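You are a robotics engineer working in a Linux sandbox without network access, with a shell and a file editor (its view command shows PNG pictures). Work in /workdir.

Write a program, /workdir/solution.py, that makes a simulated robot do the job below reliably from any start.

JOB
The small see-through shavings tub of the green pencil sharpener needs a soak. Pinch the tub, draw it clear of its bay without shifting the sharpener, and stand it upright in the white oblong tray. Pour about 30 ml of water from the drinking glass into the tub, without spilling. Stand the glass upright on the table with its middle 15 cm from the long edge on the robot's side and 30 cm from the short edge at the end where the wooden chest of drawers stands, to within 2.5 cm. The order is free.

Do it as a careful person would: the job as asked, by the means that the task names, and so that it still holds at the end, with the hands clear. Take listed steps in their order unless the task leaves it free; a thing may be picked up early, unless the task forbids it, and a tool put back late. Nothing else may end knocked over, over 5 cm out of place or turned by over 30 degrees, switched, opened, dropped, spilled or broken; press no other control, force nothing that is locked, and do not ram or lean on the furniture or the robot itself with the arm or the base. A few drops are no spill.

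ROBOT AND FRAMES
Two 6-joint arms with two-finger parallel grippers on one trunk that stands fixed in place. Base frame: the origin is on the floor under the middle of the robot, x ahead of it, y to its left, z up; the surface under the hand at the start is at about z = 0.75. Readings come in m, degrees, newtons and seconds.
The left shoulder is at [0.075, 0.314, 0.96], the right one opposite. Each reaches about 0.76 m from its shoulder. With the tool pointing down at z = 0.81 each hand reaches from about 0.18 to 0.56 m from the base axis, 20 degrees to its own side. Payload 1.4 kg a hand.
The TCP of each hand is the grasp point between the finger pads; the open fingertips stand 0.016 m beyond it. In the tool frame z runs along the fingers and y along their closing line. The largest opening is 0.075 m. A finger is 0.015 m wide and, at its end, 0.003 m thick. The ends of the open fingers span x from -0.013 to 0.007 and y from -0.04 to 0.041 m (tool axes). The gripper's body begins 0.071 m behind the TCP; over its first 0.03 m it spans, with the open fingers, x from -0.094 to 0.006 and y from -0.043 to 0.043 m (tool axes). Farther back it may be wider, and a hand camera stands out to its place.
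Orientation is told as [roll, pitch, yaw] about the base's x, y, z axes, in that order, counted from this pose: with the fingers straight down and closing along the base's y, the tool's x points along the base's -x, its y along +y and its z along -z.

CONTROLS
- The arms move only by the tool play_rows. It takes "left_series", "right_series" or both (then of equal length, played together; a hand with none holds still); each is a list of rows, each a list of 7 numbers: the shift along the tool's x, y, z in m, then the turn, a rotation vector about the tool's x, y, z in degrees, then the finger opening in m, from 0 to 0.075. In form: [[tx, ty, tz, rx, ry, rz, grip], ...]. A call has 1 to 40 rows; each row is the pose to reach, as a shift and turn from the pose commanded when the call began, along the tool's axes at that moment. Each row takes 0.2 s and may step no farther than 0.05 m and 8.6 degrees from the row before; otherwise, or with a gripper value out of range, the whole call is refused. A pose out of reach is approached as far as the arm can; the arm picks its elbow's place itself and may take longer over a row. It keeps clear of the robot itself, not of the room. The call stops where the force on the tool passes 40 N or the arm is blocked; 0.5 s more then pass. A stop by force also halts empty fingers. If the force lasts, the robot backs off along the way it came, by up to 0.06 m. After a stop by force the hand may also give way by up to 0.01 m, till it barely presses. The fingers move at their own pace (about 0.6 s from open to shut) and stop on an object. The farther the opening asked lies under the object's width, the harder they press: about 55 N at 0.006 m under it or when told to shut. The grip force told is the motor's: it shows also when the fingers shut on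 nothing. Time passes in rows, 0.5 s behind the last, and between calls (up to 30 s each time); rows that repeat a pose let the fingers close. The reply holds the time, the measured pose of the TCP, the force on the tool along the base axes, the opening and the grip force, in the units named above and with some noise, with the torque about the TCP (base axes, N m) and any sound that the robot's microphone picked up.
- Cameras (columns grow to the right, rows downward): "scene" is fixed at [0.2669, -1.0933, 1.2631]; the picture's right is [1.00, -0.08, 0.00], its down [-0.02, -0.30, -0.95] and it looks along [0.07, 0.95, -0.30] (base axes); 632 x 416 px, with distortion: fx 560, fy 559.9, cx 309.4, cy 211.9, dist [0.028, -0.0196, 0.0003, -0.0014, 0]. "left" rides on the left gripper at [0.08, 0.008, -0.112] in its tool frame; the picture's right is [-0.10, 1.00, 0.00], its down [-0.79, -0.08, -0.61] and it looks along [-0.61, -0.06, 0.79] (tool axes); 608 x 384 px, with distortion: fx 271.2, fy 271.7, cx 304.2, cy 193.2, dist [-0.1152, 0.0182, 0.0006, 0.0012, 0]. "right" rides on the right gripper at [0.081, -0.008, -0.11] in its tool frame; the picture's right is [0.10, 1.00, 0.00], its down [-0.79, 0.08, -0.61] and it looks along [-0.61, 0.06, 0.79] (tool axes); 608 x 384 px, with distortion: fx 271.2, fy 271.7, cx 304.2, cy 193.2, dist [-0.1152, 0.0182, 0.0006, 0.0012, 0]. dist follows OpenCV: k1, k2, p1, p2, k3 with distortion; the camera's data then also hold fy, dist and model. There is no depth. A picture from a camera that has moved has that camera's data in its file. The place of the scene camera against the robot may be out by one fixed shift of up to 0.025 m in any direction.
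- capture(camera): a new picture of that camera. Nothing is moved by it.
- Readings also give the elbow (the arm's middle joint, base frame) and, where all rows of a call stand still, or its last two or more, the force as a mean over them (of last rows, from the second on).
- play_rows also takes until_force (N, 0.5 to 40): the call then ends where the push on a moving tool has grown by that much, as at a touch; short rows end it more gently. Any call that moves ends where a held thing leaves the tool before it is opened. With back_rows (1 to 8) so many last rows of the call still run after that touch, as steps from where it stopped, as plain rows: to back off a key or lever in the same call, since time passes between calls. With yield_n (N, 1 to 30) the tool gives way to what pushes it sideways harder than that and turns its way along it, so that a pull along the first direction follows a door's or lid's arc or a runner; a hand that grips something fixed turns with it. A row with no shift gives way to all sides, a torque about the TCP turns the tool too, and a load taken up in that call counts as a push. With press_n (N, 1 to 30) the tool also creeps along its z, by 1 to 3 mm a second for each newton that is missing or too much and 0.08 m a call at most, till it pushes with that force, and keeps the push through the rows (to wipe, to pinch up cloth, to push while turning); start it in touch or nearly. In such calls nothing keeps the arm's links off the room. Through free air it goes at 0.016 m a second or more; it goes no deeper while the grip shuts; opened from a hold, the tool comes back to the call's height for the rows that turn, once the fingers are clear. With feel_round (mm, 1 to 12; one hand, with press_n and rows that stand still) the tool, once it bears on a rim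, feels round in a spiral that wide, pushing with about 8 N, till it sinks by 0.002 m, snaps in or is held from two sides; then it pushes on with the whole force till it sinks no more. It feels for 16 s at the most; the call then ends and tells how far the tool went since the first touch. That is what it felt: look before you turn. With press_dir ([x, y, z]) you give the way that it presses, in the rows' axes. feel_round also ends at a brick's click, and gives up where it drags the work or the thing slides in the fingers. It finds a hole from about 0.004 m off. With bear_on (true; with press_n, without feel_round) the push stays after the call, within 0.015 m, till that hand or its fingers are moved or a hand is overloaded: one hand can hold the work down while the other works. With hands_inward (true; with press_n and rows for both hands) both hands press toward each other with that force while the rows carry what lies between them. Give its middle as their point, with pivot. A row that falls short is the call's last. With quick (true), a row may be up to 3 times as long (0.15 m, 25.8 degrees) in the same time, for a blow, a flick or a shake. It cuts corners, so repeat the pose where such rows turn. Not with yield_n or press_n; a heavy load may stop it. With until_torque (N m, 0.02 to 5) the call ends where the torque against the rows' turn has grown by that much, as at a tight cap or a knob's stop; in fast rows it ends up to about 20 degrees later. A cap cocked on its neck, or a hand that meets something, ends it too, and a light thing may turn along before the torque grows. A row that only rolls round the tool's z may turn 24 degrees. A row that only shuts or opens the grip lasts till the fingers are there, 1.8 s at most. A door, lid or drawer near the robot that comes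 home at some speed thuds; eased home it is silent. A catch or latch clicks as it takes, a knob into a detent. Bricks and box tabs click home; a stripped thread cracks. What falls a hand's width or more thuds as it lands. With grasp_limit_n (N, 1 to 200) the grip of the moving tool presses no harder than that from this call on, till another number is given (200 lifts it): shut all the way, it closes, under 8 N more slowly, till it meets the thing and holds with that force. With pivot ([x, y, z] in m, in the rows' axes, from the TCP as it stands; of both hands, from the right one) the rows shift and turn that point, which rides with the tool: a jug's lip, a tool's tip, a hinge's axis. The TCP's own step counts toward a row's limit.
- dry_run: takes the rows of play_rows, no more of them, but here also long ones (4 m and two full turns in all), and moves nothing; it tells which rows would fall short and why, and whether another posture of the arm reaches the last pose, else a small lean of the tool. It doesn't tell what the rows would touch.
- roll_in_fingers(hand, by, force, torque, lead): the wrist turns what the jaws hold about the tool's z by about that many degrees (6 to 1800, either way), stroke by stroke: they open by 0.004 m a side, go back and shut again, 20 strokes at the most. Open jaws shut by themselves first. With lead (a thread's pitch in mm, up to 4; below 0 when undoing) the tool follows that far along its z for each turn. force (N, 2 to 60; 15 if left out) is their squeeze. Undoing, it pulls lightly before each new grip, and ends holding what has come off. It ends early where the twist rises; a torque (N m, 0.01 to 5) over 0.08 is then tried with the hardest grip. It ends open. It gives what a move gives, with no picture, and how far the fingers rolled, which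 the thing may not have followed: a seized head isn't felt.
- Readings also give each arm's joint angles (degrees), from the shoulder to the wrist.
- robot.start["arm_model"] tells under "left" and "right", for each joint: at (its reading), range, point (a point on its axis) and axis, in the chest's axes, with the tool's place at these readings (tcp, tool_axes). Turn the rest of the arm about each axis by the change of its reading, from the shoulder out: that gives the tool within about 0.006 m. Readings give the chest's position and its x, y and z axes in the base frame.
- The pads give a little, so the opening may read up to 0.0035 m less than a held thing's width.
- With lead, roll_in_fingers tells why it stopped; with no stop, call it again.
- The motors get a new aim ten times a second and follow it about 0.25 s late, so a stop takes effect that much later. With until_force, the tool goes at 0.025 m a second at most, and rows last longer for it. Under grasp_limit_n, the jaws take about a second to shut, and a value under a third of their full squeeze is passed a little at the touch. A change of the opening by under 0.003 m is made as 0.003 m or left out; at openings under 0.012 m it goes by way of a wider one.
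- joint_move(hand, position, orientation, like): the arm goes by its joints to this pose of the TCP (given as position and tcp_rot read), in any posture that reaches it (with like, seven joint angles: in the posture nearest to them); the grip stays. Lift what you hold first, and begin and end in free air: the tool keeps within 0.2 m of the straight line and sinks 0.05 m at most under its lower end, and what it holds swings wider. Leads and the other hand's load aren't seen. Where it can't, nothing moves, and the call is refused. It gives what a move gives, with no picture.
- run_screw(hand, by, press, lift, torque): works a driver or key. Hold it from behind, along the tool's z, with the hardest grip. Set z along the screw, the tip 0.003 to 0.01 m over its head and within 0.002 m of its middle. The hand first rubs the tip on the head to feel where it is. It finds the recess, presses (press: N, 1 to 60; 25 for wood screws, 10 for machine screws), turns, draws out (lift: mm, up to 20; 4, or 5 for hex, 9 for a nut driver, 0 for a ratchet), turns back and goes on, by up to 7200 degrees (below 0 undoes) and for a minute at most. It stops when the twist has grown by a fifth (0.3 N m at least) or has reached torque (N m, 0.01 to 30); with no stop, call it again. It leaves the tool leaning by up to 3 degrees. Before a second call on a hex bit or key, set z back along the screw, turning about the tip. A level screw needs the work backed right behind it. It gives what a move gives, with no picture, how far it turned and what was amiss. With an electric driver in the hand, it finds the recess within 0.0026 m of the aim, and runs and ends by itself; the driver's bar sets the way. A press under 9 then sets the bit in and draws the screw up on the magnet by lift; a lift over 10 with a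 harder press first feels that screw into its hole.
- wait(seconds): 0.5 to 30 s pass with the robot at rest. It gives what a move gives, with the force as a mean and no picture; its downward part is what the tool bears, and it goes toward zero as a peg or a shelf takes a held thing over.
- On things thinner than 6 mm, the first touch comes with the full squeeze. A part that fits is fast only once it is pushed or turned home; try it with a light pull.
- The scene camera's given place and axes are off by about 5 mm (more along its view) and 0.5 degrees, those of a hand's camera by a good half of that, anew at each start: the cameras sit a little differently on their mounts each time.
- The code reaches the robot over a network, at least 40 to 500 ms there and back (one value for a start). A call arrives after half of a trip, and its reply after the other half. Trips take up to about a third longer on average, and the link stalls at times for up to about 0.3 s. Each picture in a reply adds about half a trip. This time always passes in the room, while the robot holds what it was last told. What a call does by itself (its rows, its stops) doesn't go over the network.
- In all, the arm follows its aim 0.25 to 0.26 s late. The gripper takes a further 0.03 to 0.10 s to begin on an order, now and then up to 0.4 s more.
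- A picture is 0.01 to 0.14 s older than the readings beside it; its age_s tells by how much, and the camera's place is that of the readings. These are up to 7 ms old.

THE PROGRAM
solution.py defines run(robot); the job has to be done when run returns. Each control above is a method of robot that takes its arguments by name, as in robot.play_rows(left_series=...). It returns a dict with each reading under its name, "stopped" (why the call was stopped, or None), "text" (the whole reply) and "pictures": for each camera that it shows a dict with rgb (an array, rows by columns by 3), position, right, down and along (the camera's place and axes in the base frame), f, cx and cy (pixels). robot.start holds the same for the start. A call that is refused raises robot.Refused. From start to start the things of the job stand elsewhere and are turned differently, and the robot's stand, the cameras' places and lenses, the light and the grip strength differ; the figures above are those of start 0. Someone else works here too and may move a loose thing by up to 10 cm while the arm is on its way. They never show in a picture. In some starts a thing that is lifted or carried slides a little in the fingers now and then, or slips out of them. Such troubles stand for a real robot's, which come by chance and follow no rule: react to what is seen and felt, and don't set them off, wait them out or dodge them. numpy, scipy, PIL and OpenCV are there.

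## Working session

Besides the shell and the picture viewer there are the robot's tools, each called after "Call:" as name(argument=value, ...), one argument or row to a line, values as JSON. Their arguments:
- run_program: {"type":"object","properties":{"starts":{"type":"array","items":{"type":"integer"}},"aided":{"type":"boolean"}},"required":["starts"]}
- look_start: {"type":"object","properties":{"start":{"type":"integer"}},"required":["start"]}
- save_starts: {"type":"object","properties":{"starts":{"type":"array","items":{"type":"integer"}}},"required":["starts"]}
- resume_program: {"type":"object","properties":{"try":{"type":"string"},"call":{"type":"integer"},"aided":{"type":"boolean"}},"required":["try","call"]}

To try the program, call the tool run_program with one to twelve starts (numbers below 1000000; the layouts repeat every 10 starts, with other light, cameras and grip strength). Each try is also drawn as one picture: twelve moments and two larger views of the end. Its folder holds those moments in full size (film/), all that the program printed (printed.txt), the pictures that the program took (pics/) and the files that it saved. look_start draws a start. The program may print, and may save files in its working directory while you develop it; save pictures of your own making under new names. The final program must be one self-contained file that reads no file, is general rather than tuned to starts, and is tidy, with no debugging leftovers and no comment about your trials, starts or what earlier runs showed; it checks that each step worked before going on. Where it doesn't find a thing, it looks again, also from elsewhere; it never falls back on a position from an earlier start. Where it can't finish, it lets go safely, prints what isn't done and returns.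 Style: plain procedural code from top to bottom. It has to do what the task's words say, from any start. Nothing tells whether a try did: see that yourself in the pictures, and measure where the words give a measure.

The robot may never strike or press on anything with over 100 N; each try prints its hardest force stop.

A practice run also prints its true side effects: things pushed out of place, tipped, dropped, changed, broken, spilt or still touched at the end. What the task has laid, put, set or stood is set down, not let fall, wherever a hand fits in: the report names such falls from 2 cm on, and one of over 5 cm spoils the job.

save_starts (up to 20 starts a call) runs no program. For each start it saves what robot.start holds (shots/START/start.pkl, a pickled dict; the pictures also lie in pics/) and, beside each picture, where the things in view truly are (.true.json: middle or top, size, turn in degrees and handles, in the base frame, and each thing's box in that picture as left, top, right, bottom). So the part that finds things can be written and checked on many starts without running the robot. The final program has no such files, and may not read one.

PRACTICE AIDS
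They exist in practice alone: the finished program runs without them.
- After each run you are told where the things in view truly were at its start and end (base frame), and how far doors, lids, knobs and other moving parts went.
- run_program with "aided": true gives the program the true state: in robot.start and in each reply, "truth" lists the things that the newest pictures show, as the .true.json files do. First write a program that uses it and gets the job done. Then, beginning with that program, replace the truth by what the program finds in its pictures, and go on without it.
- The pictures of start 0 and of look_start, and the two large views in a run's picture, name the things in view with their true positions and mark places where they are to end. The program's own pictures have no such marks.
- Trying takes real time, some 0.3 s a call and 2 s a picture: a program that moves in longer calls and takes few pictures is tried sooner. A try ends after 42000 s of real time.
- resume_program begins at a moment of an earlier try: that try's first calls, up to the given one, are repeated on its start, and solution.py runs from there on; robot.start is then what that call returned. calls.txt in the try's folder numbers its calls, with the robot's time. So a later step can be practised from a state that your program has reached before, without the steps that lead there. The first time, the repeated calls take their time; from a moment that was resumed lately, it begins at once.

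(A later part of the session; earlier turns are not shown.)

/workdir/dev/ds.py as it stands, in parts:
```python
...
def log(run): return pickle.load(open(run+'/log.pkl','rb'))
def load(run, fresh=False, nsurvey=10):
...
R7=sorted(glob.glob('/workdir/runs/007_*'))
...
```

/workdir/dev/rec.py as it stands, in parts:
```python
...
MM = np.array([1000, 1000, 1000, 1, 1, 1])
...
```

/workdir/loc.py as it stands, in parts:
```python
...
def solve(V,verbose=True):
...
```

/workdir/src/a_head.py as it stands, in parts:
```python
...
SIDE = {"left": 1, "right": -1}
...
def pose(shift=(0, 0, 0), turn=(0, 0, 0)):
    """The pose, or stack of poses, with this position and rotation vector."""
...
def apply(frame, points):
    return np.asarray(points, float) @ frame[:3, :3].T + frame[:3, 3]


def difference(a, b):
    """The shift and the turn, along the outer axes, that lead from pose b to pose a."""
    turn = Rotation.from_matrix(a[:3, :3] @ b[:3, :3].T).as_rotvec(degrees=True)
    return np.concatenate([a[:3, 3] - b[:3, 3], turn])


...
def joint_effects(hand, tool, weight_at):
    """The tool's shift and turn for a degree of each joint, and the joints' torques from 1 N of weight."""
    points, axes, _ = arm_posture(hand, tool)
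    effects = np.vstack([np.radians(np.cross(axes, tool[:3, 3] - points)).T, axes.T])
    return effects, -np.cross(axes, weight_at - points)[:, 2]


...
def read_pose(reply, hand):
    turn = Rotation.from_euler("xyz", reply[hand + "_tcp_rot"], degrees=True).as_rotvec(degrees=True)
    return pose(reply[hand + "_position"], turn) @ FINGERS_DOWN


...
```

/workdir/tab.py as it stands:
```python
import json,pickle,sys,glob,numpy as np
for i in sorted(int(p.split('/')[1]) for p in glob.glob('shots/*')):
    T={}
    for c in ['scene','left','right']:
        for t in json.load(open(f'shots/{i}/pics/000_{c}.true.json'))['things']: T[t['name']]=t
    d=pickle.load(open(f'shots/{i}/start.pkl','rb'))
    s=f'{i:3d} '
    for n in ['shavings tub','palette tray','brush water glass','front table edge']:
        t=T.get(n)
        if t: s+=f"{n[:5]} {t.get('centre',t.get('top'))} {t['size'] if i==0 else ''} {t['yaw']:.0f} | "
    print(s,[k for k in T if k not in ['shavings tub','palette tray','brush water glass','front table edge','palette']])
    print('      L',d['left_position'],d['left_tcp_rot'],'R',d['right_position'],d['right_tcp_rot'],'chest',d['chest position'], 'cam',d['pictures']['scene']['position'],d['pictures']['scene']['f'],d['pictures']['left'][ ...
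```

```bash
cd /workdir && python3 tab.py; cat base.py; cat p4.py p5.py; ls runs; cat dev/p6.py dev/t5.py mont.py
```

```text
  0 shavi [0.46, 0.256, 0.77] [0.076, 0.078, 0.04] -5 | palet [0.366, 0.006, 0.758] [0.2, 0.14, 0.016] 1 | brush [0.456, -0.266, 0.793] [0.074, 0.072, 0.085] -18 | front [0.4, -0.3, 0.75] [1.48, 0.24] -90 |  []
      L [0.2278, 0.4974, 1.0257] [0.6, 0.2, 0.3] R [0.2695, -0.0384, 1.0017] [0.3, 0.1, 0.2] chest [-0.0001, -0.0002, 0.9599] cam [ 0.2669 -1.0933  1.2631] 560.0 271.2 (384, 608, 3)
  1 shavi [0.512, 0.259, 0.77]  44 | palet [0.452, -0.111, 0.758]  -34 | brush [0.491, -0.364, 0.793]  -54 | front [0.45, -0.35, 0.75]  -90 |  []
      L [0.252, 0.4779, 0.9998] [0.8, 0.0, 0.1] R [0.2597, -0.0842, 1.0267] [0.1, -0.3, 0.1] chest [0.0001, 0.0001, 0.9599] cam [0.9918 0.5919 1.3074] 525.7 271.2 (384, 608, 3)
  2 shavi [0.339, 0.271, 0.77]  -41 | palet [0.28, 0.03, 0.758]  -90 | brush [0.199, -0.134, 0.793]  42 | front [0.25, -0.25, 0.75]  -90 |  ['electric pencil sharpener', 'marker', 'drawing', 'electric pencil sharpener cord', 'clipboard', 'wire clip', 'flowered tablecloth', 'marker cap', '2B drawing pencil', 'electric pencil sharpener plug', 'HB drawing pencil']
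      L [0.2796, 0.2769, 1.0008] [-0.4, 0.1, 0.0] R [0.3058, -0.2976, 1.0004] [0.5, 0.0, 0.6] chest [0.0001, 0.0001, 0.9598] cam [ 0.8012 -0.408   1.1694] 558.1 271.2 (384, 608, 3)
  3 shavi [0.371, 0.195, 0.77]  -64 | palet [0.278, 0.025, 0.758]  -84 | brush [0.315, -0.155, 0.793]  -157 | front [0.3, -0.25, 0.75]  -90 |  ['electric pencil sharpener', 'HB drawing pencil', '2B drawing pencil', 'marker', 'ruler', 'electric pencil sharpener plug']
      L [0.3042, 0.2508, 1.0016] [-0.5, -0.3, 0.1] R [0.2696, -0.0408, 1.0014] [0.3, 0.0, 0.1] chest [-0.0001, 0.0, 0.96] cam [ 0.6871 -0.499   1.1421] 529.9 271.2 (384, 608, 3)
  4 shavi [0.524, 0.264, 0.77]  170 | palet [0.416, -0.072, 0.758]  57 | brush [0.471, -0.346, 0.793]  -86 | front [0.45, -0.35, 0.75]  -90 |  []
      L [0.2462, 0.4806, 0.999] [0.6, 0.2, 0.1] R [0.2653, -0.0658, 1.0242] [0.2, -0.5, 0.2] chest [0.0001, -0.0001, 0.9599] cam [ 0.3058 -0.8238  1.1153] 539.7 271.2 (384, 608, 3)
  5 shavi [0.388, 0.326, 0.77]  -108 | palet [0.275, 0.076, 0.758]  172 | brush [0.374, -0.233, 0.793]  3 | front [0.3, -0.25, 0.75]  -90 |  ['electric pencil sharpener', 'electric pencil sharpener cord', 'HB drawing pencil', '2B drawing pencil', 'ruler', 'electric pencil sharpener plug', 'marker']
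      L [0.3032, 0.2509, 1.001] [0.5, 0.7, 0.0] R [0.2694, -0.0321, 1.0011] [0.2, 0.4, 0.3] chest [-0.0001, -0.0002, 0.9599] cam [ 0.5347 -1.0288  1.3067] 560.0 271.2 (384, 608, 3)
  6 shavi [0.477, 0.237, 0.77]  -129 | palet [0.406, -0.127, 0.758]  -79 | brush [0.43, -0.313, 0.793]  32 | front [0.4, -0.4, 0.75]  -90 |  ['electric pencil sharpener']
      L [0.3022, 0.1419, 1.0285] [-0.7, -0.3, 0.0] R [0.2485, -0.1129, 1.0222] [-0.3, 0.1, 0.3] chest [-0.0, -0.0002, 0.9599] cam [ 0.7614 -1.0518  1.2656] 560.0 271.2 (384, 608, 3)
  7 shavi [0.515, 0.395, 0.77]  -108 | palet [0.33, -0.026, 0.758]  -54 | brush [0.276, -0.24, 0.793]  -68 | front [0.35, -0.3, 0.75]  -90 |  ['marker', 'drawing', 'clipboard', 'flowered tablecloth', 'marker cap', 'HB drawing pencil', '2B drawing pencil']
      L [0.1967, 0.521, 1.0014] [0.9, 0.2, 0.1] R [0.3973, -0.3028, 0.8844] [-0.4, -0.1, 0.1] chest [-0.0, -0.0, 0.96] cam [ 0.2316 -1.1103  1.2827] 560.0 271.2 (384, 608, 3)
  8 shavi [0.445, 0.233, 0.77]  -56 | palet [0.428, -0.1, 0.758]  -9 | brush [0.443, -0.315, 0.793]  -119 | front [0.45, -0.35, 0.75]  -90 |  []
      L [0.25, 0.478, 0.9997] [0.5, 0.1, 0.2] R [0.2637, -0.0664, 1.0015] [0.4, 0.1, 0.1] chest [0.0, 0.0001, 0.96] cam [ 0.9258 -0.5978  1.0743] 560.0 271.2 (384, 608, 3)
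  9 shavi [0.368, 0.125, 0.77]  4 | palet [0.207, -0.161, 0.758]  1 | brush [0.295, -0.316, 0.793]  -139 | front [0.25, -0.35, 0.75]  -90 |  ['electric pencil sharpener', 'electric pencil sharpener cord', 'HB drawing pencil', '2B drawing pencil', 'marker', 'ruler', 'electric pencil sharpener plug', 'drawing', 'clipboard', 'flowered tablecloth']
      L [0.3078, 0.1264, 1.0021] [-0.9, -0.1, -0.2] R [0.2833, -0.1765, 1.0014] [0.5, -0.1, -0.1] chest [-0.0, -0.0, 0.96] cam [0.7129 0.402  1.215 ] 556.3 271.2 (384, 608, 3)
 10 shavi [0.46, 0.256, 0.77]  -5 | palet [0.366, 0.006, 0.758]  1 | brush [0.456, -0.266, 0.793]  -18 | front [0.4, -0.3, 0.75]  -90 |  ['electric pencil sharpener', 'electric pencil sharpener cord']
      L [0.3201, 0.2269, 1.0008] [-0.1, 0.8, -0.1] R [0.2594, -0.0828, 1.0013] [0.4, 0.0, 0.2] chest [0.0, 0.0001, 0.9601] cam [ 0.8762 -0.9459  1.2904] 560.0 271.2 (384, 608, 3)
 11 shavi [0.512, 0.259, 0.77]  44 | palet [0.452, -0.111, 0.758]  -34 | brush [0.491, -0.364, 0.793]  -54 | front [0.45, -0.35, 0.75]  -90 |  []
      L [0.2518, 0.4777, 0.9994] [0.8, 0.1, 0.1] R [0.2558, -0.0932, 1.0291] [0.5, 0.0, 0.0] chest [-0.0001, 0.0, 0.9601] cam [ 0.7767 -0.7199  1.2729] 454.8 271.2 (384, 608, 3)
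 12 shavi [0.339, 0.271, 0.77]  -41 | palet [0.28, 0.03, 0.758]  -90 | brush [0.199, -0.134, 0.793]  42 | front [0.25, -0.25, 0.75]  -90 |  ['electric pencil sharpener', 'marker', 'drawing', 'clipboard', 'electric pencil sharpener cord', 'wire clip', 'flowered tablecloth', 'marker cap', 'electric pencil sharpener plug']
      L [0.2622, 0.3534, 1.0002] [0.4, 0.2, -0.5] R [0.3056, -0.3005, 0.9998] [-0.1, -0.1, 0.4] chest [-0.0001, -0.0002, 0.9601] cam [0.7816 0.4422 1.2024] 546.3 271.2 (384, 608, 3)
 13 shavi [0.371, 0.195, 0.77]  -64 | palet [0.278, 0.025, 0.758]  -84 | brush [0.315, -0.155, 0.793]  -157 | front [0.3, -0.25, 0.75]  -90 |  ['electric pencil sharpener', '2B drawing pencil', 'HB drawing pencil', 'ruler', 'marker']
      L [0.3288, 0.2209, 1.0016] [0.2, -0.5, 0.0] R [0.2734, -0.0117, 1.0014] [0.0, -0.4, 0.2] chest [0.0001, 0.0, 0.9599] cam [ 0.864  -0.1732  1.233 ] 560.0 271.2 (384, 608, 3)
 14 shavi [0.524, 0.264, 0.77]  170 | palet [0.416, -0.072, 0.758]  57 | brush [0.471, -0.346, 0.793]  -85 | front [0.45, -0.35, 0.75]  -90 |  []
      L [0.2466, 0.4812, 0.9994] [0.6, 0.2, 0.2] R [0.2622, -0.0773, 1.0017] [0.1, -0.3, 0.2] chest [-0.0001, -0.0, 0.9599] cam [ 0.6684 -1.1031  1.3018] 560.0 271.2 (384, 608, 3)
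 15 shavi [0.388, 0.326, 0.77]  -108 | palet [0.275, 0.076, 0.758]  172 | brush [0.374, -0.233, 0.793]  3 | front [0.3, -0.25, 0.75]  -90 |  ['electric pencil sharpener', 'electric pencil sharpener cord', 'HB drawing pencil', '2B drawing pencil', 'electric pencil sharpener plug', 'ruler', 'marker']
      L [0.3274, 0.3032, 1.0006] [-0.4, 0.9, 0.0] R [0.2714, -0.029, 1.0012] [-0.2, -0.2, 0.3] chest [0.0, 0.0001, 0.9602] cam [ 0.3739 -1.0323  1.3824] 560.0 271.2 (384, 608, 3)
 16 shavi [0.477, 0.238, 0.77]  -129 | palet [0.406, -0.127, 0.758]  -79 | brush [0.43, -0.313, 0.793]  32 | front [0.4, -0.4, 0.75]  -90 |  []
      L [0.2566, 0.4732, 0.9997] [0.7, 0.0, 0.1] R [0.2557, -0.0892, 1.0012] [-0.1, 0.6, 0.3] chest [0.0001, 0.0001, 0.96] cam [ 0.7706 -0.6522  1.2371] 487.8 271.2 (384, 608, 3)
 17 shavi [0.515, 0.395, 0.77]  -108 | palet [0.33, -0.026, 0.758]  -54 | brush [0.276, -0.24, 0.793]  -68 | front [0.35, -0.3, 0.75]  -90 |  ['electric pencil sharpener', 'electric pencil sharpener cord', 'HB drawing pencil', '2B drawing pencil', 'electric pencil sharpener plug']
      L [0.3104, 0.3355, 1.0014] [-0.4, -0.5, -0.6] R [0.2697, -0.036, 1.0014] [0.3, 0.1, 0.2] chest [-0.0001, -0.0001, 0.9599] cam [ 0.3376 -0.7654  1.2335] 529.9 271.2 (384, 608, 3)
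 18 shavi [0.445, 0.233, 0.77]  -56 | palet [0.428, -0.1, 0.758]  -8 | brush [0.443, -0.315, 0.793]  -119 | front [0.45, -0.35, 0.75]  -90 |  []
      L [0.2509, 0.4764, 0.9997] [0.1, -0.3, 0.2] R [0.2637, -0.0729, 1.0015] [-0.1, -0.3, 0.1] chest [0.0001, 0.0, 0.9598] cam [ 1.0317 -0.4501  1.1813] 553.4 271.2 (384, 608, 3)
 19 shavi [0.368, 0.125, 0.77]  4 | palet [0.207, -0.161, 0.758]  1 | brush [0.295, -0.316, 0.793]  -139 | front [0.25, -0.35, 0.75]  -90 |  ['electric pencil sharpener', 'HB drawing pencil', '2B drawing pencil', 'marker', 'electric pencil sharpener cord', 'drawing', 'ruler', 'clipboard', 'flowered tablecloth', 'electric pencil sharpener plug']
      L [0.259, 0.0872, 1.0016] [-0.4, -0.1, -0.1] R [0.2852, -0.1733, 1.0013] [0.5, -0.1, -0.1] chest [-0.0001, 0.0001, 0.9601] cam [ 0.3796 -0.8231  1.0919] 560.0 271.2 (384, 608, 3)
import pickle
import numpy as np
import cv2
from scipy.spatial.transform import Rotation as Rot
from scipy.optimize import least_squares

DOWN = np.diag([-1.0, 1.0, -1.0])
LOG = []
S = {}

def say(*a):
    print(*a, file=open('say.txt', 'a'))

def rpy(r, p, y):
    return Rot.from_euler('xyz', [r, p, y], degrees=True).as_matrix() @ DOWN

def to_rpy(R):
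    return Rot.from_matrix(R @ DOWN).as_euler('xyz', degrees=True)

def rv(v):
    return Rot.from_rotvec(np.asarray(v, float), degrees=True).as_matrix()

def pose(r, h):
    return np.array(r[h + '_position']), rpy(*r[h + '_tcp_rot'])

def fk(model, q, chest=(0, 0, 0.96)):
    p = np.array(model['tcp']); R = np.array(model['tool_axes']).T
    for j in (6, 5, 4, 3, 1, 0):
        a = np.array(model['axis'][j]); c = np.array(model['point'][j])
        T = rv(a / np.linalg.norm(a) * (q[j] - model['at'][j]))
        p = c + T @ (p - c); R = T @ R
    return p + chest, R

def init(robot):
    S['robot'] = robot; S['last'] = robot.start
    for h in ('left', 'right'):
        S[h] = pose(robot.start, h); S[h + 'g'] = 0.075
    LOG.append(('start', robot.start, dict(left=S['left'], right=S['right'])))

def rows_to(h, p, R, g, v=0.04, w=8.0, hold=1):
    p0, R0 = S[h]
    d = R0.T @ (np.asarray(p) - p0); r = Rot.from_matrix(R0.T @ R).as_rotvec(degrees=True)
    n = int(max(1, np.ceil(np.linalg.norm(d) / v), np.ceil(np.linalg.norm(r) / w)))
    n = min(n, 40 - hold)
    return [[*(d * min(k, n) / n), *(r * min(k, n) / n), g] for k in range(1, n + 1 + hold)]

def move(h, p=None, R=None, g=None, v=0.04, w=8.0, hold=1, tag='move', **kw):
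    p = S[h][0] if p is None else np.asarray(p, float); R = S[h][1] if R is None else R
    g = S[h + 'g'] if g is None else g
    rows = [[float(x) for x in r] for r in rows_to(h, p, R, g, v, w, hold)]
    r = S['robot'].play_rows(**{h + '_series': rows}, **kw)
    S[h] = (p, R); S[h + 'g'] = g; S['last'] = r
    pp, RR = pose(r, h)
    say(tag, h, 't', r['t'], 'cmd', p.round(4), 'err mm', ((pp - p) * 1000).round(1), 'deg', Rot.from_matrix(RR @ R.T).as_rotvec(degrees=True).round(1),
          'F', r[h + '_contact_force'], 'g', r[h + '_grip_width'], r[h + '_finger_force'], 'q', r[h + '_joint angles'], r['stopped'], [l for l in r['text'].split('\n')[1:] if not l.startswith(('left_', 'right_', 'chest', h + ' joints'))])
    LOG.append((tag, r, dict(left=S['left'], right=S['right'])))
    return r

def cap(c, tag='cap'):
    r = S['robot'].capture(camera=c)
    LOG.append((tag, r, dict(left=S['left'], right=S['right'])))
    return r

def save():
    pickle.dump(LOG, open('log.pkl', 'wb'))

def truth(name):
    for _, r, _ in LOG[::-1]:
        t = r.get('truth') or []
        t = t['things'] if isinstance(t, dict) else t
        for x in t:
            if x['name'] == name:
                return x

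def show():
    for n in ('shavings tub', 'brush water glass'):
        t = dict(truth(n)); t.pop('box', 0); t.pop('size', 0); say('   ', t)

def settle(h, p, R, n=2, **kw):
    for k in range(n):
        r = move(h, p + S['dp'], S['dR'] @ R, **kw)
        pp, RR = pose(r, h)
        S['dp'] = S['dp'] + 0.8 * (p - pp); S['dR'] = rv(0.8 * Rot.from_matrix(R @ RR.T).as_rotvec(degrees=True)) @ S['dR']

def run(robot):
    init(robot)
    try:
        S['left'] = (np.array([0.33, 0.12, 0.84]), rpy(0, -5, -70)); S['right'] = (np.array([0.451, -0.3006, 0.865]), rpy(0, -30, 5)); S['rightg'] = 0
        S['dp'] = np.array([0.006, 0.003, 0.008]); S['dR'] = rv([0, -2.5, 0])
        move('left', [0.33, 0.35, 0.95], rpy(0, -5, -30))
        move('right', [0.451, -0.3006, 0.93], v=0.01)
        lip = np.array([0.0, 0.069, 0.008]); tub = np.array([0.364, -0.010, 0.794])
        for a in (0, 30, 50, 56, 60, 63, 66, 69, 72, 75, 50, 0):
            G = rv([0, 0, 20]) @ rv([-a, 0, 0])
            z = np.interp(a, [0, 30, 50, 60, 70], [0.11, 0.08, 0.045, 0.032, 0.028])
            settle('right', tub + [0, 0, z] - G @ lip, G @ rpy(0, -31, 0), n=2 if a in (0, 50) else 1, v=0.012, w=3)
            if a > 55:
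                r = robot.wait(seconds=2); say([l for l in r['text'].split('\n')[1:] if not l.startswith(('left_', 'right_', 'chest'))], r['right_contact_force'])
            cap('right'); say('tilt', a); show()
            if a in (66, 72): cap('scene')
    finally:
        save()

def show():
    for n in ('shavings tub', 'brush water glass'):
        t = dict(truth(n)); t.pop('box', 0); t.pop('size', 0); say('   ', t)

def settle(h, p, R, n=2, **kw):
    for k in range(n):
        r = move(h, p + S['dp'], S['dR'] @ R, **kw)
        pp, RR = pose(r, h)
        S['dp'] = S['dp'] + 0.8 * (p - pp); S['dR'] = rv(0.8 * Rot.from_matrix(R @ RR.T).as_rotvec(degrees=True)) @ S['dR']

def run(robot):
    init(robot)
    try:
        S['left'] = (np.array([0.33, 0.12, 0.84]), rpy(0, -5, -70)); S['right'] = (np.array([0.451, -0.3006, 0.865]), rpy(0, -30, 5)); S['rightg'] = 0
        S['dp'] = np.array([0.006, 0.003, 0.008]); S['dR'] = rv([0, -2.5, 0])
        move('left', [0.33, 0.35, 0.95], rpy(0, -5, -30))
        move('right', [0.451, -0.3006, 0.93], v=0.01)
        lip = np.array([0.0, 0.069, 0.008]); tub = np.array([0.364, -0.010, 0.794])
        def at(a):
            G = rv([0, 0, 20]) @ rv([-a, 0, 0])
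            z = np.interp(a, [0, 30, 45, 60, 70], [0.11, 0.08, 0.052, 0.036, 0.030])
            return tub + [0, 0, z] - G @ lip, G @ rpy(0, -31, 0)
        for a in (0, 30, 45):
            settle('right', *at(a), n=2 if a in (0, 45) else 1, v=0.012, w=3)
        cap('right'); show()
        p0, R0 = S['right']; rows = []
        for a in [49, 53, 57, 61, 63] + [63] * 7 + [57, 50, 45, 45]:
            p, R = at(a); p = p + S['dp']; R = S['dR'] @ R
            rows.append([*map(float, R0.T @ (p - p0)), *map(float, Rot.from_matrix(R0.T @ R).as_rotvec(degrees=True)), 0])
        r = robot.play_rows(right_series=rows); say(r['text']); LOG.append(('pour', r, {}))
        cap('right'); show(); cap('scene')
        for a in (30, 0):
            settle('right', *at(a), n=1, v=0.012, w=3)
        cap('right'); show()
    finally:
        save()
002_start0
003_start0
003_start3
003_start5
004_start0
005_start0
006_start0
007_start0
007_start1
007_start15
007_start16
007_start2
007_start4
007_start7
007_start9

def probe(robot):
    world = new_world(robot)
    survey(world)
    tub = truth('shavings tub'); gl = truth('brush water glass')
    for hand, t, z in (('left', tub, 0.90), ('right', gl, 0.90)):
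        c = np.array(t['centre']); az = heading(c - arm_base(hand)); far = np.linalg.norm((c - arm_base(hand))[:2]) > 0.33
        for dy, back, zz, pitch in (((0, 0.04, z, 10), (0, 0.05, z - 0.04, 25), (-60 * SIDE[hand], 0.05, z - 0.03, 20)) if far else ((-80 * SIDE[hand], 0.04, z, 10), (-80 * SIDE[hand], 0.05, z - 0.04, 25), (-60 * SIDE[hand], 0.05, z - 0.03, 20))):
            yaw = az + dy
            p = apply(standing(c[0], c[1], yaw), (-back, 0, 0))
            T = hand_pose(max(p[0], 0.25), p[1], zz, yaw, pitch)
            note('spare', arm_posture(hand, T)[2], move(world, hand, T), difference(tool_pose(world, hand), T) * MM)
            look(world, hand)
        move(world, hand, pose((0, 0, 0.07)) @ T)
        park(world, hand)
from ds import *
import sol,time
sol._OUT[0]=sys.stdout
for run in R7:
    w,V=load(run); T=V[0]['truth']|V[9]['truth']; S=V[:10]; t0=time.time(); e=T['front table edge']['top']
    print(run[-8:],'beam',(find_beam(S)-BEAM)[0,0].round(3),'true edges',e[0]-.12,e[1]+.76,'sharp',find_sharpener(S)['pose'][:2,3]-[e[0]+.22,e[1]+.55])
    try:
        n,o=table_edge(S,180,(-.42,-.08),(-.35,.6)); table_edge(S,90,(.25,.65),(o-.33,o-.02))
    except Trouble as x: print(x); o=-e[0]+.12
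    for name,tn in (('tray','palette tray'),('tub','shavings tub'),('glass','brush water glass')):
        f=find(S,name,(-o+.02,-.55),(-o+.36,e[1]+.76))
        if f and np.abs(f['pose'][:2,3]-T[tn]['centre'][:2]).max()>.022: print('   WRONG',T[tn])
    t1=time.time()-t0
    for name,tn,k in (('tub','shavings tub',11),('glass','brush water glass',14)):
        c=np.array(T[tn]['centre'][:2]); find([V[k]],name,c-.13,c+.13)
    print(round(t1,1),round(time.time()-t0-t1,1))
import cv2, numpy as np, sys
def mont(files, out, cols=2, scale=1.0, crop=None, labels=None):
    ims=[]
    for i,f in enumerate(files):
        im=cv2.imread(f) if isinstance(f,str) else f.copy()
        if crop: im=im[crop[1]:crop[3],crop[0]:crop[2]]
        if scale!=1: im=cv2.resize(im,None,fx=scale,fy=scale,interpolation=cv2.INTER_CUBIC if scale>1 else cv2.INTER_AREA)
        im=np.ascontiguousarray(im)
        l=labels[i] if labels else (f[-28:] if isinstance(f,str) else str(i))
        cv2.putText(im,str(l),(3,14),0,0.45,(0,0,0),3);cv2.putText(im,str(l),(3,14),0,0.45,(255,255,255),1)
        ims.append(im)
    h=max(i.shape[0] for i in ims);w=max(i.shape[1] for i in ims)
    rows=(len(ims)+cols-1)//cols
    M=np.zeros((rows*h,cols*w,3),np.uint8)
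    for i,im in enumerate(ims):
        r,c=divmod(i,cols);M[r*h:r*h+im.shape[0],c*w:c*w+im.shape[1]]=im
    cv2.imwrite(out,M)
```

View /workdir/start0/pics/000_scene.png

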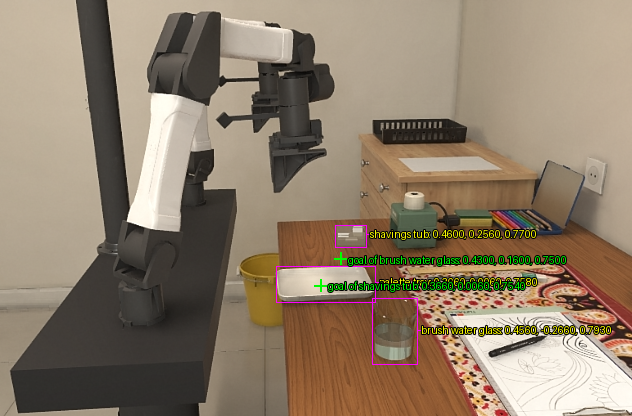

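```bash
cd /workdir && cat > dev/t6.py <<'E'
from ds import *
for run in R7[:3]:
    L=log(run); print(run)
    cmd={h:read_pose(L[0][2],h) for h in SIDE}
    for name,kw,r in L[1:]:
        if name!='play_rows': continue
        h=[k for k in kw if k.endswith('_series')][0][:-7]; rows=np.array(kw[h+'_series'])
        P=[cmd[h]]+[cmd[h]@pose(x[:3],x[3:6]) for x in rows]; cmd[h]=P[-1]
        rd=read_pose(r,h); E,_=joint_effects(h,rd,rd[:3,3])
        dq=np.linalg.solve(E,difference(cmd[h],rd)); v=np.linalg.solve(E,difference(P[-2],P[-3]))
        print(h[0],len(rows),r['t'],'lag',dq.round(2),'lastdq',v.round(1),(difference(cmd[h],rd)*MM)[:3].round(1))
E
cd dev && python3 t6.py; python3 - <<'E'
import pickle
L=pickle.load(open('/workdir/runs/007_start0/log.pkl','rb'))
print(L[1][2]['text']); print(L[1][2].keys())
E
```

```text
/workdir/runs/007_start0
l 6 2.0 lag [-0.57 -0.42  0.45 -0.37  0.18 -0.76] lastdq [-5.1 -2.7  4.6 -3.9  0.3 -7.1] [ 0.2 -2.3 -0.5]
r 13 5.5 lag [ 0.11 -0.27  0.29 -0.31  0.06 -0.08] lastdq [-5.5 -2.3  2.4 -0.8  0.5 -4.6] [ 0.2  0.5 -0.3]
l 12 8.8 lag [-0.17  0.24 -0.18 -0.02 -0.3  -0.37] lastdq [-1.4  2.2 -2.3  0.9 -0.6 -8.2] [ 1.1 -1.8 -0.3]
l 14 13.3 lag [-0.3  -0.52  0.71 -0.16  0.39  0.3 ] lastdq [-1.6 -1.5  1.1 -0.  -0.1  4.9] [-2.5  1.  -1.1]
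l 13 17.6 lag [-0.1   0.54 -0.49  0.2   0.26  0.3 ] lastdq [ 1.5  1.9 -2.2  0.8  0.2  8.2] [ 1.6  0.2 -0.7]
l 10 21.1 lag [-0.02  0.17  0.3  -0.01  0.2  -0.42] lastdq [-4.3  2.  -2.8  0.8  0.  -2.1] [-1.   1.2 -2.2]
l 13 25.4 lag [-0.05 -0.46  0.31 -0.21  0.17 -0.12] lastdq [ 0.  -2.   1.8 -0.5  1.1 -6.6] [-0.3  0.4  1. ]
l 11 29.2 lag [-0.09 -0.54  0.59  0.2  -0.39  0.12] lastdq [ 5.9 -1.2  0.8  1.  -0.5  2.8] [-2.9 -2.4 -0.7]
r 12 32.5 lag [ 0.17  0.65 -0.79  0.35  0.07  0.37] lastdq [ 1.4  2.2 -2.2  0.8  0.6  8.2] [ 2.3  1.1 -0. ]
r 14 37.0 lag [ 0.36 -0.36  0.24 -0.01 -0.24 -0.15] lastdq [ 1.6 -1.5  1.2 -0.   0.1 -4.9] [-1.3  0.2  0.3]
r 13 41.2 lag [-0.02  0.49 -0.37  0.14 -0.26 -0.22] lastdq [-1.5  1.9 -2.2  0.8 -0.2 -8.2] [ 1.2 -0.9 -0.9]
r 10 44.9 lag [-0.19  0.47 -0.31  0.42 -0.01  0.  ] lastdq [ 4.3  2.  -2.8  0.8 -0.   2.1] [ 0.3 -1.5 -1.6]
r 13 49.2 lag [ 0.06 -0.6   0.36 -0.27 -0.35  0.6 ] lastdq [-0.  -2.   1.8 -0.5 -1.1  6.5] [-0.1 -0.4  1.5]
r 11 53.0 lag [-0.14 -0.42  0.42  0.28  0.65 -0.43] lastdq [-5.9 -1.3  0.8  1.   0.5 -2.8] [-2.6  1.9 -0.4]
l 8 61.1 lag [-0.13  0.62 -0.55 -0.29  0.34 -0.06] lastdq [-3.3  5.2 -4.9  0.2  0.  -1.3] [ 3.4 -0.2 -1.5]
l 4 63.8 lag [-0.1  -0.86  0.89 -0.85  0.42 -0.06] lastdq [ -0.   -2.9   8.1 -10.2   0.1   0. ] [-0.4  0.6  1.4]
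l 10 67.6 lag [ 0.14  0.65 -0.36  0.05 -0.28  0.34] lastdq [ 0.9  1.8 -3.   4.2 -0.8  7.9] [ 1.1  0.2 -2.4]
l 3 70.1 lag [ 0.1  -0.68 -0.34  0.34 -0.24  0.26] lastdq [ 0.  -0.8 -6.8  7.7 -0.  -0. ] [0.7 0.  5.7]
l 12 73.4 lag [ 0.18 -0.49  0.62  0.06  0.32 -0.44] lastdq [ 1.5 -2.7  1.6  1.7  1.5 -5.3] [-3.3  0.3 -0.9]
r 8 76.0 lag [ 0.21  0.95 -1.2   0.04 -0.03  0.17] lastdq [ 3.3  4.8 -4.  -0.6  0.1  1.3] [ 5.1  1.9 -0.5]
r 4 78.6 lag [ 0.36 -0.61  0.54 -0.54 -0.57  0.35] lastdq [  0.1  -2.6   7.9 -10.2  -0.1   0. ] [-0.2  0.8  1.3]
r 10 82.5 lag [-0.23  0.81 -0.99  0.74  0.33 -0.15] lastdq [-1.   1.8 -3.   4.2  0.8 -8. ] [ 1.5 -0.6 -0.7]
r 4 85.0 lag [-0.15 -0.51 -0.7   0.51  0.35 -0.07] lastdq [ 0.  -0.8 -4.2  5.   0.   0. ] [ 1.7 -0.   6.2]
r 12 88.4 lag [-0.25 -0.19  0.1   0.62 -0.27  0.41] lastdq [-1.3 -2.6  1.4  1.8 -1.6  5.3] [-3.4 -0.5  0.3]
/workdir/runs/007_start1
l 5 1.7 lag [-0.16 -0.17  0.22 -0.47  0.05 -0.07] lastdq [-5.  -3.8  4.6 -3.3  0.2 -7.5] [ 1.1 -0.2 -0.4]
r 11 4.7 lag [ 0.01 -0.59  0.45 -0.04  0.21  0.12] lastdq [-6.1 -1.9  2.8 -1.7  0.6 -5. ] [-1.6  1.3  0.1]
l 12 8.0 lag [-0.16  0.34 -0.11  0.14 -0.45 -0.47] lastdq [-1.4  2.3 -2.3  0.9 -0.6 -8.2] [ 0.2 -2.3 -1. ]
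l 14 12.0 lag [-0.04 -0.23  0.09 -0.13  0.14  0.66] lastdq [-1.7 -1.5  1.1 -0.  -0.1  4.9] [0.2 0.7 0.4]
l 13 15.9 lag [ 0.34  0.53 -0.24  0.02  0.04  0.64] lastdq [ 1.5  1.9 -2.2  0.7  0.2  8.2] [ 1.2  2.2 -1.9]
l 10 19.2 lag [-0.07  0.62 -0.34  0.32  0.24 -0.27] lastdq [-4.3  2.  -2.8  0.8  0.  -2.1] [-0.1  0.2 -2.3]
l 13 23.1 lag [ 0.04 -0.46  0.22 -0.17  0.32 -0.21] lastdq [ 0.  -2.   1.8 -0.5  1.1 -6.6] [0.5 0.9 1.4]
l 11 26.6 lag [ 0.28 -0.13  0.26  0.13 -0.44  0.38] lastdq [ 5.9 -1.3  0.8  1.  -0.5  2.9] [-1.6 -0.4 -0.7]
r 12 29.8 lag [ 0.09  0.46 -0.27  0.05  0.27  0.3 ] lastdq [ 1.4  2.2 -2.3  0.9  0.6  8.2] [ 1.2  1.3 -1.1]
r 14 33.9 lag [ 0.72 -0.35  0.11  0.05 -0.08  0.22] lastdq [ 1.6 -1.5  1.2 -0.   0.1 -4.9] [-1.6  2.4  0.8]
r 13 37.8 lag [-0.2   0.38 -0.51  0.26 -0.18 -0.2 ] lastdq [-1.5  1.9 -2.2  0.7 -0.2 -8.2] [ 1.2 -1.7  0.2]
r 10 41.2 lag [ 0.16  0.01  0.2   0.24 -0.2   0.15] lastdq [ 4.3  2.  -2.8  0.8 -0.   2.1] [-1.8 -0.8 -0.7]
r 13 45.1 lag [ 0.03 -0.37  0.1  -0.06 -0.62  0.68] lastdq [-0.  -2.   1.8 -0.5 -1.1  6.6] [ 0.7 -0.9  1.4]
r 11 48.6 lag [-0.26 -0.62  0.44  0.4   0.12 -0.26] lastdq [-5.9 -1.3  0.8  1.   0.5 -2.8] [-3.8  0.3  0.3]
l 9 56.9 lag [-0.11  0.83 -0.53  0.43  0.32 -0.13] lastdq [-2.7  6.1 -7.6  1.3  0.1 -0.6] [-0.1  0.  -3.5]
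l 4 59.3 lag [-0.05 -0.53  0.2  -0.26  0.05 -0.13] lastdq [ -0.   -3.    8.6 -10.7  -0.   -0. ] [ 0.7 -0.4  2.9]
l 10 62.8 lag [ 0.26  0.77 -0.66  0.44 -0.36  0.48] lastdq [ 0.8  2.  -3.7  4.6 -0.7  7.8] [ 0.8  1.1 -2.6]
l 4 65.2 lag [ 0.19 -0.92  0.35 -0.04 -0.41  0.42] lastdq [ 0.   0.  -5.3  5.3  0.   0. ] [-0.6  0.4  5.2]
l 12 68.5 lag [ 0.34 -0.17  0.3   0.16  0.4  -0.08] lastdq [ 1.5 -3.7  2.3  1.9  1.5 -5.1] [-2.7  1.7 -0.7]
r 7 70.7 lag [ 0.25  0.52 -0.68  0.52  0.2   0.26] lastdq [ 1.3  7.  -8.   0.5  0.4  0.8] [ 1.1  2.4 -0.5]
r 4 73.0 lag [ 0.1  -0.83  0.48 -0.25  0.08  0.25] lastdq [ -0.   -2.9   8.5 -10.6   0.   -0. ] [-0.3  1.2  3.3]
r 10 76.5 lag [-0.15  0.96 -1.1   0.64  0.24 -0.35] lastdq [-0.9  2.  -3.5  4.6  0.8 -8. ] [ 1.9 -1.1 -1.7]
r 4 78.8 lag [-0.2  -0.45 -0.72  0.21  0.23 -0.43] lastdq [-0.  -0.3 -4.8  5.1  0.  -0. ] [ 2.4 -1.7  6.7]
r 10 81.5 lag [-0.13 -0.28  0.14  0.25 -0.18  0.4 ] lastdq [-0.2 -4.1  2.5  2.3 -1.9  6.4] [-1.9 -0.1  0.4]
/workdir/runs/007_start15
l 4 1.4 lag [ 0.19 -0.13  0.03 -0.14 -0.47  0.19] lastdq [ 6.2 -6.5  7.4 -4.4 -0.8  2.8] [ 0.6 -0.3  0.3]
r 14 4.9 lag [-0.55 -0.36  0.69 -0.68  0.47 -0.73] lastdq [-5.1 -2.4  2.4 -0.7  0.5 -4.3] [-0.5 -1.2 -1.8]
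l 12 7.9 lag [-0.36  0.82 -0.57  0.11 -0.45 -0.36] lastdq [-1.4  2.3 -2.3  0.9 -0.6 -8.2] [ 2.2 -3.3 -1.6]
l 14 11.8 lag [-0.16 -0.78  0.68  0.03  0.11  0.24] lastdq [-1.6 -1.5  1.2 -0.  -0.1  4.9] [-3.2  0.9  0.1]
l 13 15.3 lag [ 0.37  0.69 -0.69  0.19 -0.04  0.67] lastdq [ 1.5  1.9 -2.2  0.7  0.2  8.2] [ 2.5  2.1 -0.9]
l 10 18.2 lag [ 0.06  0.49  0.05 -0.3   0.21 -0.14] lastdq [-4.3  2.  -2.8  0.8  0.  -2.1] [ 1.2  0.2 -3.3]
l 13 21.7 lag [-0.   -0.43  0.19 -0.11  0.54 -0.36] lastdq [ 0.  -2.   1.8 -0.5  1.1 -6.6] [0.6 1.2 1.3]
l 11 24.8 lag [ 0.04 -0.49 -0.13  0.97 -0.38  0.15] lastdq [ 5.9 -1.3  0.8  1.  -0.5  2.8] [-3.2 -1.9  2.3]
r 12 27.8 lag [ 0.51  0.4  -0.37  0.24  0.46  0.81] lastdq [ 1.4  2.3 -2.3  0.9  0.6  8.2] [ 1.1  4.3 -0.2]
r 14 31.5 lag [ 0.34 -0.64  0.57 -0.03 -0.02 -0.17] lastdq [ 1.6 -1.5  1.2 -0.   0.1 -4.9] [-2.8  0.3 -0. ]
r 13 35.0 lag [-0.45  1.   -1.17  0.64  0.2  -0.74] lastdq [-1.5  1.8 -2.1  0.7 -0.2 -8.2] [ 2.8 -2.1 -0.6]
r 10 37.9 lag [ 0.03  1.22 -0.99  0.12 -0.03  0.53] lastdq [ 4.4  2.  -2.7  0.8 -0.   2.1] [ 2.1  2.2 -3.7]
r 13 41.4 lag [-0.17 -0.3  -0.02 -0.04 -0.21  0.29] lastdq [-0.  -2.   1.8 -0.5 -1.1  6.6] [ 1.1 -0.8  1.6]
r 11 44.5 lag [ 0.16 -0.21 -0.34  1.13  0.57 -0.25] lastdq [-5.9 -1.2  0.8  1.   0.6 -2.9] [-2.5  3.   2.2]
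l 14 53.8 lag [-0.02  0.65 -0.56  0.15 -0.36  0.31] lastdq [-0.7  2.  -1.2  0.4  0.1  5.9] [ 2.2 -0.8 -1.1]
l 4 55.8 lag [ 0.48  0.83  0.31 -0.42 -0.54  0.69] lastdq [ 3.1  1.7  1.4 -1.7 -5.   3.5] [-1.   0.7 -5.2]
l 4 57.7 lag [-0.41 -0.6   0.34 -0.3   0.64 -0.66] lastdq [-1.1 -2.5  2.1 -2.   2.6 -7.9] [-0.3 -0.5  1.4]
l 3 59.5 lag [-0.41 -0.18 -0.38 -0.28  0.46 -0.6 ] lastdq [-0.  -1.3 -6.6  7.9  0.  -0. ] [ 2.8 -0.1  2.3]
l 11 62.4 lag [ 0.36 -0.49  0.38  0.19  0.31  0.03] lastdq [ 0.2 -1.3  0.4  1.6  1.7 -6.1] [-3.1  1.4  0.2]
r 16 66.2 lag [ 0.46  0.43 -0.56  0.11  0.06 -0.07] lastdq [ 1.8  1.7 -0.8  0.1 -0.1 -5.2] [2.  2.9 0.1]
r 4 68.2 lag [-0.02  0.17  0.77 -0.45  0.47 -0.13] lastdq [-3.2  1.7  1.3 -1.6  4.9 -3.6] [-3.1  1.3 -3.6]
r 4 70.2 lag [ 0.11 -0.94  0.57 -0.   -0.06  0.04] lastdq [ 1.1 -2.4  2.  -1.9 -2.5  7.9] [-2.   0.3  2.2]
r 3 71.9 lag [ 0.21 -0.9  -0.11  0.3  -0.1   0.11] lastdq [ 0.  -1.4 -6.5  8.  -0.   0. ] [-0.4  0.8  4.7]
r 13 75.2 lag [-0.08 -0.45  0.14  0.61 -0.21  0.12] lastdq [-1.7 -1.   0.2  1.3 -1.5  5. ] [-3.4  0.2  1.1]
t: 2.0
left_position: [0.2698, 0.3723, 0.9705]
left_tcp_rot: [-0.1, -9.7, 9.8]
left_contact_force: [2.9, 1.3, 0.7]
left_moment: [-0.02, 0.05, -0.06]
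left_grip_width: 0.0751
left_finger_force: 0.2
left_joint angles: [-18.5, -10.4, 0.0, 115.2, 65.5, 88.4, -8.6]
left_elbow: [0.034, 0.291, 1.22]
right_position: [0.2695, -0.0384, 1.0017]
right_tcp_rot: [0.3, 0.1, 0.2]
right_contact_force: [-1.1, -0.7, -0.4]
right_moment: [0.01, 0.03, 0.03]
right_grip_width: 0.0751
right_finger_force: 0.1
right_joint angles: [45.8, 20.8, 0.0, 75.0, 84.0, 89.7, 45.6]
right_elbow: [0.1391, -0.219, 1.2071]
left joints allow a turn about the tool's z of: [120.0, -130.0]
chest position: [-0.0001, -0.0002, 0.9599]
chest axes: [[1.0, 0.0, 0.0], [0.0, 1.0, 0.0], [0.0, 0.0, 1.0]]
dict_keys(['stopped', 'text', 't', 'left_position', 'left_tcp_rot', 'left_contact_force', 'left_moment', 'left_grip_width', 'left_finger_force', 'left_joint angles', 'left_elbow', 'right_position', 'right_tcp_rot', 'right_contact_force', 'right_moment', 'right_grip_width', 'right_finger_force', 'right_joint angles', 'right_elbow', "left joints allow a turn about the tool's z of", 'chest position', 'chest axes', 'truth', 'pictures'])
```

```bash
cd /workdir && cat > dev/t7.py <<'E'
from ds import *
for run in ('004_start0','005_start0','006_start0'):
    L=log('/workdir/runs/'+run); print(run); prev=None
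    for tag,r,S in L:
        if 'right_position' not in r or not S or r['right_grip_width']>.02: continue
        h='right'; C=np.eye(4); C[:3,3],C[:3,:3]=S[h]
        rd=read_pose(r,h); com=apply(rd,(.047*.5,.035,.047*.866))
        E,T=joint_effects(h,rd,com)
        dq=np.linalg.solve(E,difference(C,rd)); v=np.linalg.solve(E,difference(C,prev)) if prev is not None else np.zeros(6); prev=C
        print(r['t'],'lag',dq.round(1),'dq',v.round(1),'tau',T.round(2),'F',r['right_contact_force'])
E
cd dev && python3 t7.py
```

```text
004_start0
41.5 lag [ 0.1  0.6  0.4 -0.4 -0.   0.1] dq [0. 0. 0. 0. 0. 0.] tau [-0.    0.37  0.28  0.08 -0.03 -0.02] F [-0.2, -0.3, 4.0]
44.7 lag [ 0.1 -1.5 -1.1 -0.5  0.2  0.1] dq [-0.  -4.6 -4.4  9.   0.   0. ] tau [-0.    0.35  0.28  0.06 -0.03 -0.02] F [0.3, -0.5, -5.1]
005_start0
44.7 lag [-0.  0. -0.  0.  0. -0.] dq [0. 0. 0. 0. 0. 0.] tau [-0.    0.35  0.28  0.06 -0.03 -0.02] F [0.3, -0.2, -5.3]
47.2 lag [ 0.1 -1.4 -1.2 -0.4  0.2  0.1] dq [ 0.1 -1.5 -1.1 -0.5  0.2  0.1] tau [-0.    0.35  0.28  0.06 -0.03 -0.02] F [0.4, 0.7, -4.8]
49.8 lag [ 0.  -1.6 -1.  -0.6  0.4 -0. ] dq [  0.   -4.  -10.6  14.5  -0.    0. ] tau [-0.    0.36  0.3   0.06 -0.03 -0.02] F [-0.4, 0.0, -3.9]
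55.0 lag [ 0.2 -0.2 -1.2 -1.8 -0.3  0.4] dq [ 35.1  18.4 -15.9  -2.4 -11.6  16.8] tau [-0.    0.38  0.32  0.09 -0.01 -0.02] F [-2.7, -4.7, -3.4]
56.3 lag [-0.  -0.  -1.5 -1.7  0.2  0.7] dq [-0.2  0.4 -0.7 -0.6  1.   0.6] tau [-0.    0.38  0.33  0.09 -0.01 -0.02] F [-3.2, -3.0, -2.8]
60.1 lag [ 0.3 -0.  -1.2 -0.1 -2.   0.2] dq [ 10.2  14.7 -15.1  16.4 -28.1   3.2] tau [-0.    0.38  0.28  0.04  0.08  0.02] F [-0.4, -2.2, -2.2]
63.4 lag [ 0.3 -0.2 -0.5  0.6 -2.8 -0.4] dq [  5.9  16.9 -13.9  18.5 -17.6   9.9] tau [-0.    0.36  0.2  -0.03  0.14  0.04] F [-0.6, -4.6, -2.3]
64.7 lag [ 0.3 -0.6 -0.2  0.7 -2.9 -0.6] dq [ 0.3 -0.4  1.2  0.  -0.8 -0.8] tau [-0.    0.36  0.19 -0.04  0.14  0.04] F [-0.2, -0.3, -2.0]
67.1 lag [ 0.3 -0.3 -0.5  1.  -2.9 -0.7] dq [ 1.7  5.3 -5.2  7.4 -5.   4. ] tau [-0.    0.35  0.17 -0.06  0.15  0.05] F [-0.8, -5.1, -2.3]
72.4 lag [ 0.2  0.1 -0.8  1.4 -2.9 -0.4] dq [ 1.   4.2 -4.4  5.7 -3.   3. ] tau [-0.    0.35  0.15 -0.08  0.16  0.05] F [-1.1, -5.3, -1.3]
77.4 lag [ 0.3  0.  -0.5  1.3 -3.  -0.5] dq [ 0.7  3.3 -4.   5.6 -2.1  3.1] tau [-0.    0.34  0.14 -0.09  0.16  0.05] F [-1.1, -5.7, -1.4]
82.6 lag [ 0.2  0.4 -1.   2.1 -3.  -0.2] dq [ 0.8  3.3 -3.8  5.7 -2.1  3.2] tau [-0.    0.34  0.13 -0.1   0.16  0.05] F [-0.2, -5.9, -1.0]
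88.4 lag [ 0.2  0.8 -1.4  2.7 -2.7  0.2] dq [ 0.6  4.1 -5.2  7.4 -1.8  4.4] tau [-0.    0.34  0.12 -0.11  0.16  0.06] F [-0.6, -5.7, -1.7]
93.6 lag [ 0.3  1.2 -2.1  3.7 -2.6  0.9] dq [ 0.6  4.4 -5.7  8.3 -1.5  5.1] tau [-0.    0.34  0.11 -0.13  0.15  0.06] F [-0.5, -6.1, -1.6]
99.0 lag [ 1.   5.  -7.4 11.2 -3.6  5.3] dq [ 0.7  4.6 -6.2  8.9 -1.5  5.5] tau [-0.    0.34  0.11 -0.13  0.15  0.06] F [-0.2, -7.0, -1.2]
105.4 lag [ 0.9  1.6 -4.1  5.  -3.4  1.6] dq [ -7.1 -18.   17.9 -22.2  19.6 -11.1] tau [-0.    0.35  0.19 -0.04  0.14  0.04] F [-0.9, -0.3, -3.1]
106.8 lag [ 0.9  1.4 -4.3  5.1 -3.5  1.9] dq [-0.4 -0.5 -0.4  0.8  0.4  1.8] tau [-0.    0.35  0.19 -0.04  0.14  0.04] F [0.2, 1.2, -4.0]
112.0 lag [ 2.1 -0.5 -1.9  0.8 -3.2  1. ] dq [-25.7 -13.7  15.8 -17.   54.8  -0. ] tau [-0.    0.38  0.32  0.09 -0.01 -0.02] F [1.3, 3.3, -1.0]
113.3 lag [ 2.2 -0.5 -1.9  0.5 -3.5  1.2] dq [-0.  -0.1  0.8 -1.8  0.8  0.5] tau [-0.    0.39  0.33  0.09 -0.02 -0.02] F [3.3, 3.3, -0.5]
006_start0
44.7 lag [-0.  0. -0.  0.  0. -0.] dq [0. 0. 0. 0. 0. 0.] tau [-0.    0.35  0.28  0.06 -0.03 -0.02] F [0.3, -0.2, -5.3]
47.2 lag [ 0.1 -1.4 -1.2 -0.4  0.2  0. ] dq [ 0.1 -1.5 -1.1 -0.5  0.2  0.1] tau [-0.    0.35  0.28  0.06 -0.03 -0.02] F [1.0, 0.8, -4.8]
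49.8 lag [ 0.1 -1.5 -1.  -0.6  0.2  0. ] dq [ -0.   -4.  -10.6  14.5   0.   -0. ] tau [-0.    0.36  0.3   0.06 -0.03 -0.02] F [-0.8, -0.7, -4.7]
55.0 lag [ 0.3 -0.  -1.4 -1.7 -0.5  0.5] dq [ 35.2  18.3 -15.7  -2.6 -11.7  16.9] tau [-0.    0.38  0.32  0.09 -0.01 -0.02] F [-2.9, -4.1, -2.8]
56.4 lag [ 0.1 -0.1 -1.4 -1.8 -0.1  0.6] dq [-0.1  0.6 -0.9 -0.5  0.8  0.7] tau [-0.    0.39  0.33  0.09 -0.01 -0.02] F [-1.1, -1.8, -2.6]
59.5 lag [ 0.2  0.  -1.3  0.  -1.9  0.1] dq [ 10.2  14.7 -14.9  16.3 -28.2   3.2] tau [-0.    0.38  0.28  0.04  0.08  0.02] F [-2.1, -4.2, -3.0]
62.0 lag [ 0.2 -0.  -0.8  0.6 -2.6 -0.1] dq [  4.8  11.7  -8.5  11.3 -13.8   5.5] tau [-0.    0.37  0.22 -0.02  0.13  0.03] F [-0.9, -5.1, -1.4]
63.3 lag [ 0.2 -0.3 -0.2  0.4 -2.8 -0.4] dq [ 0.2 -0.2  0.8  0.3 -0.7 -0.3] tau [-0.    0.36  0.21 -0.02  0.13  0.03] F [0.8, 0.3, -1.0]
71.5 lag [-0.4 -1.5 -0.1 -0.9 -0.5 -0.4] dq [-5.8 -9.9  6.9 -6.2 13.9 -3.5] tau [-0.    0.36  0.25  0.02  0.09  0.02] F [2.0, 4.5, -2.3]
74.9 lag [-0.4 -1.1 -0.4 -1.9  0.7  0.4] dq [-15.4  -7.2  10.8 -13.3  34.7   0.6] tau [-0.    0.38  0.32  0.09 -0.01 -0.02] F [3.7, 3.4, -1.1]
```

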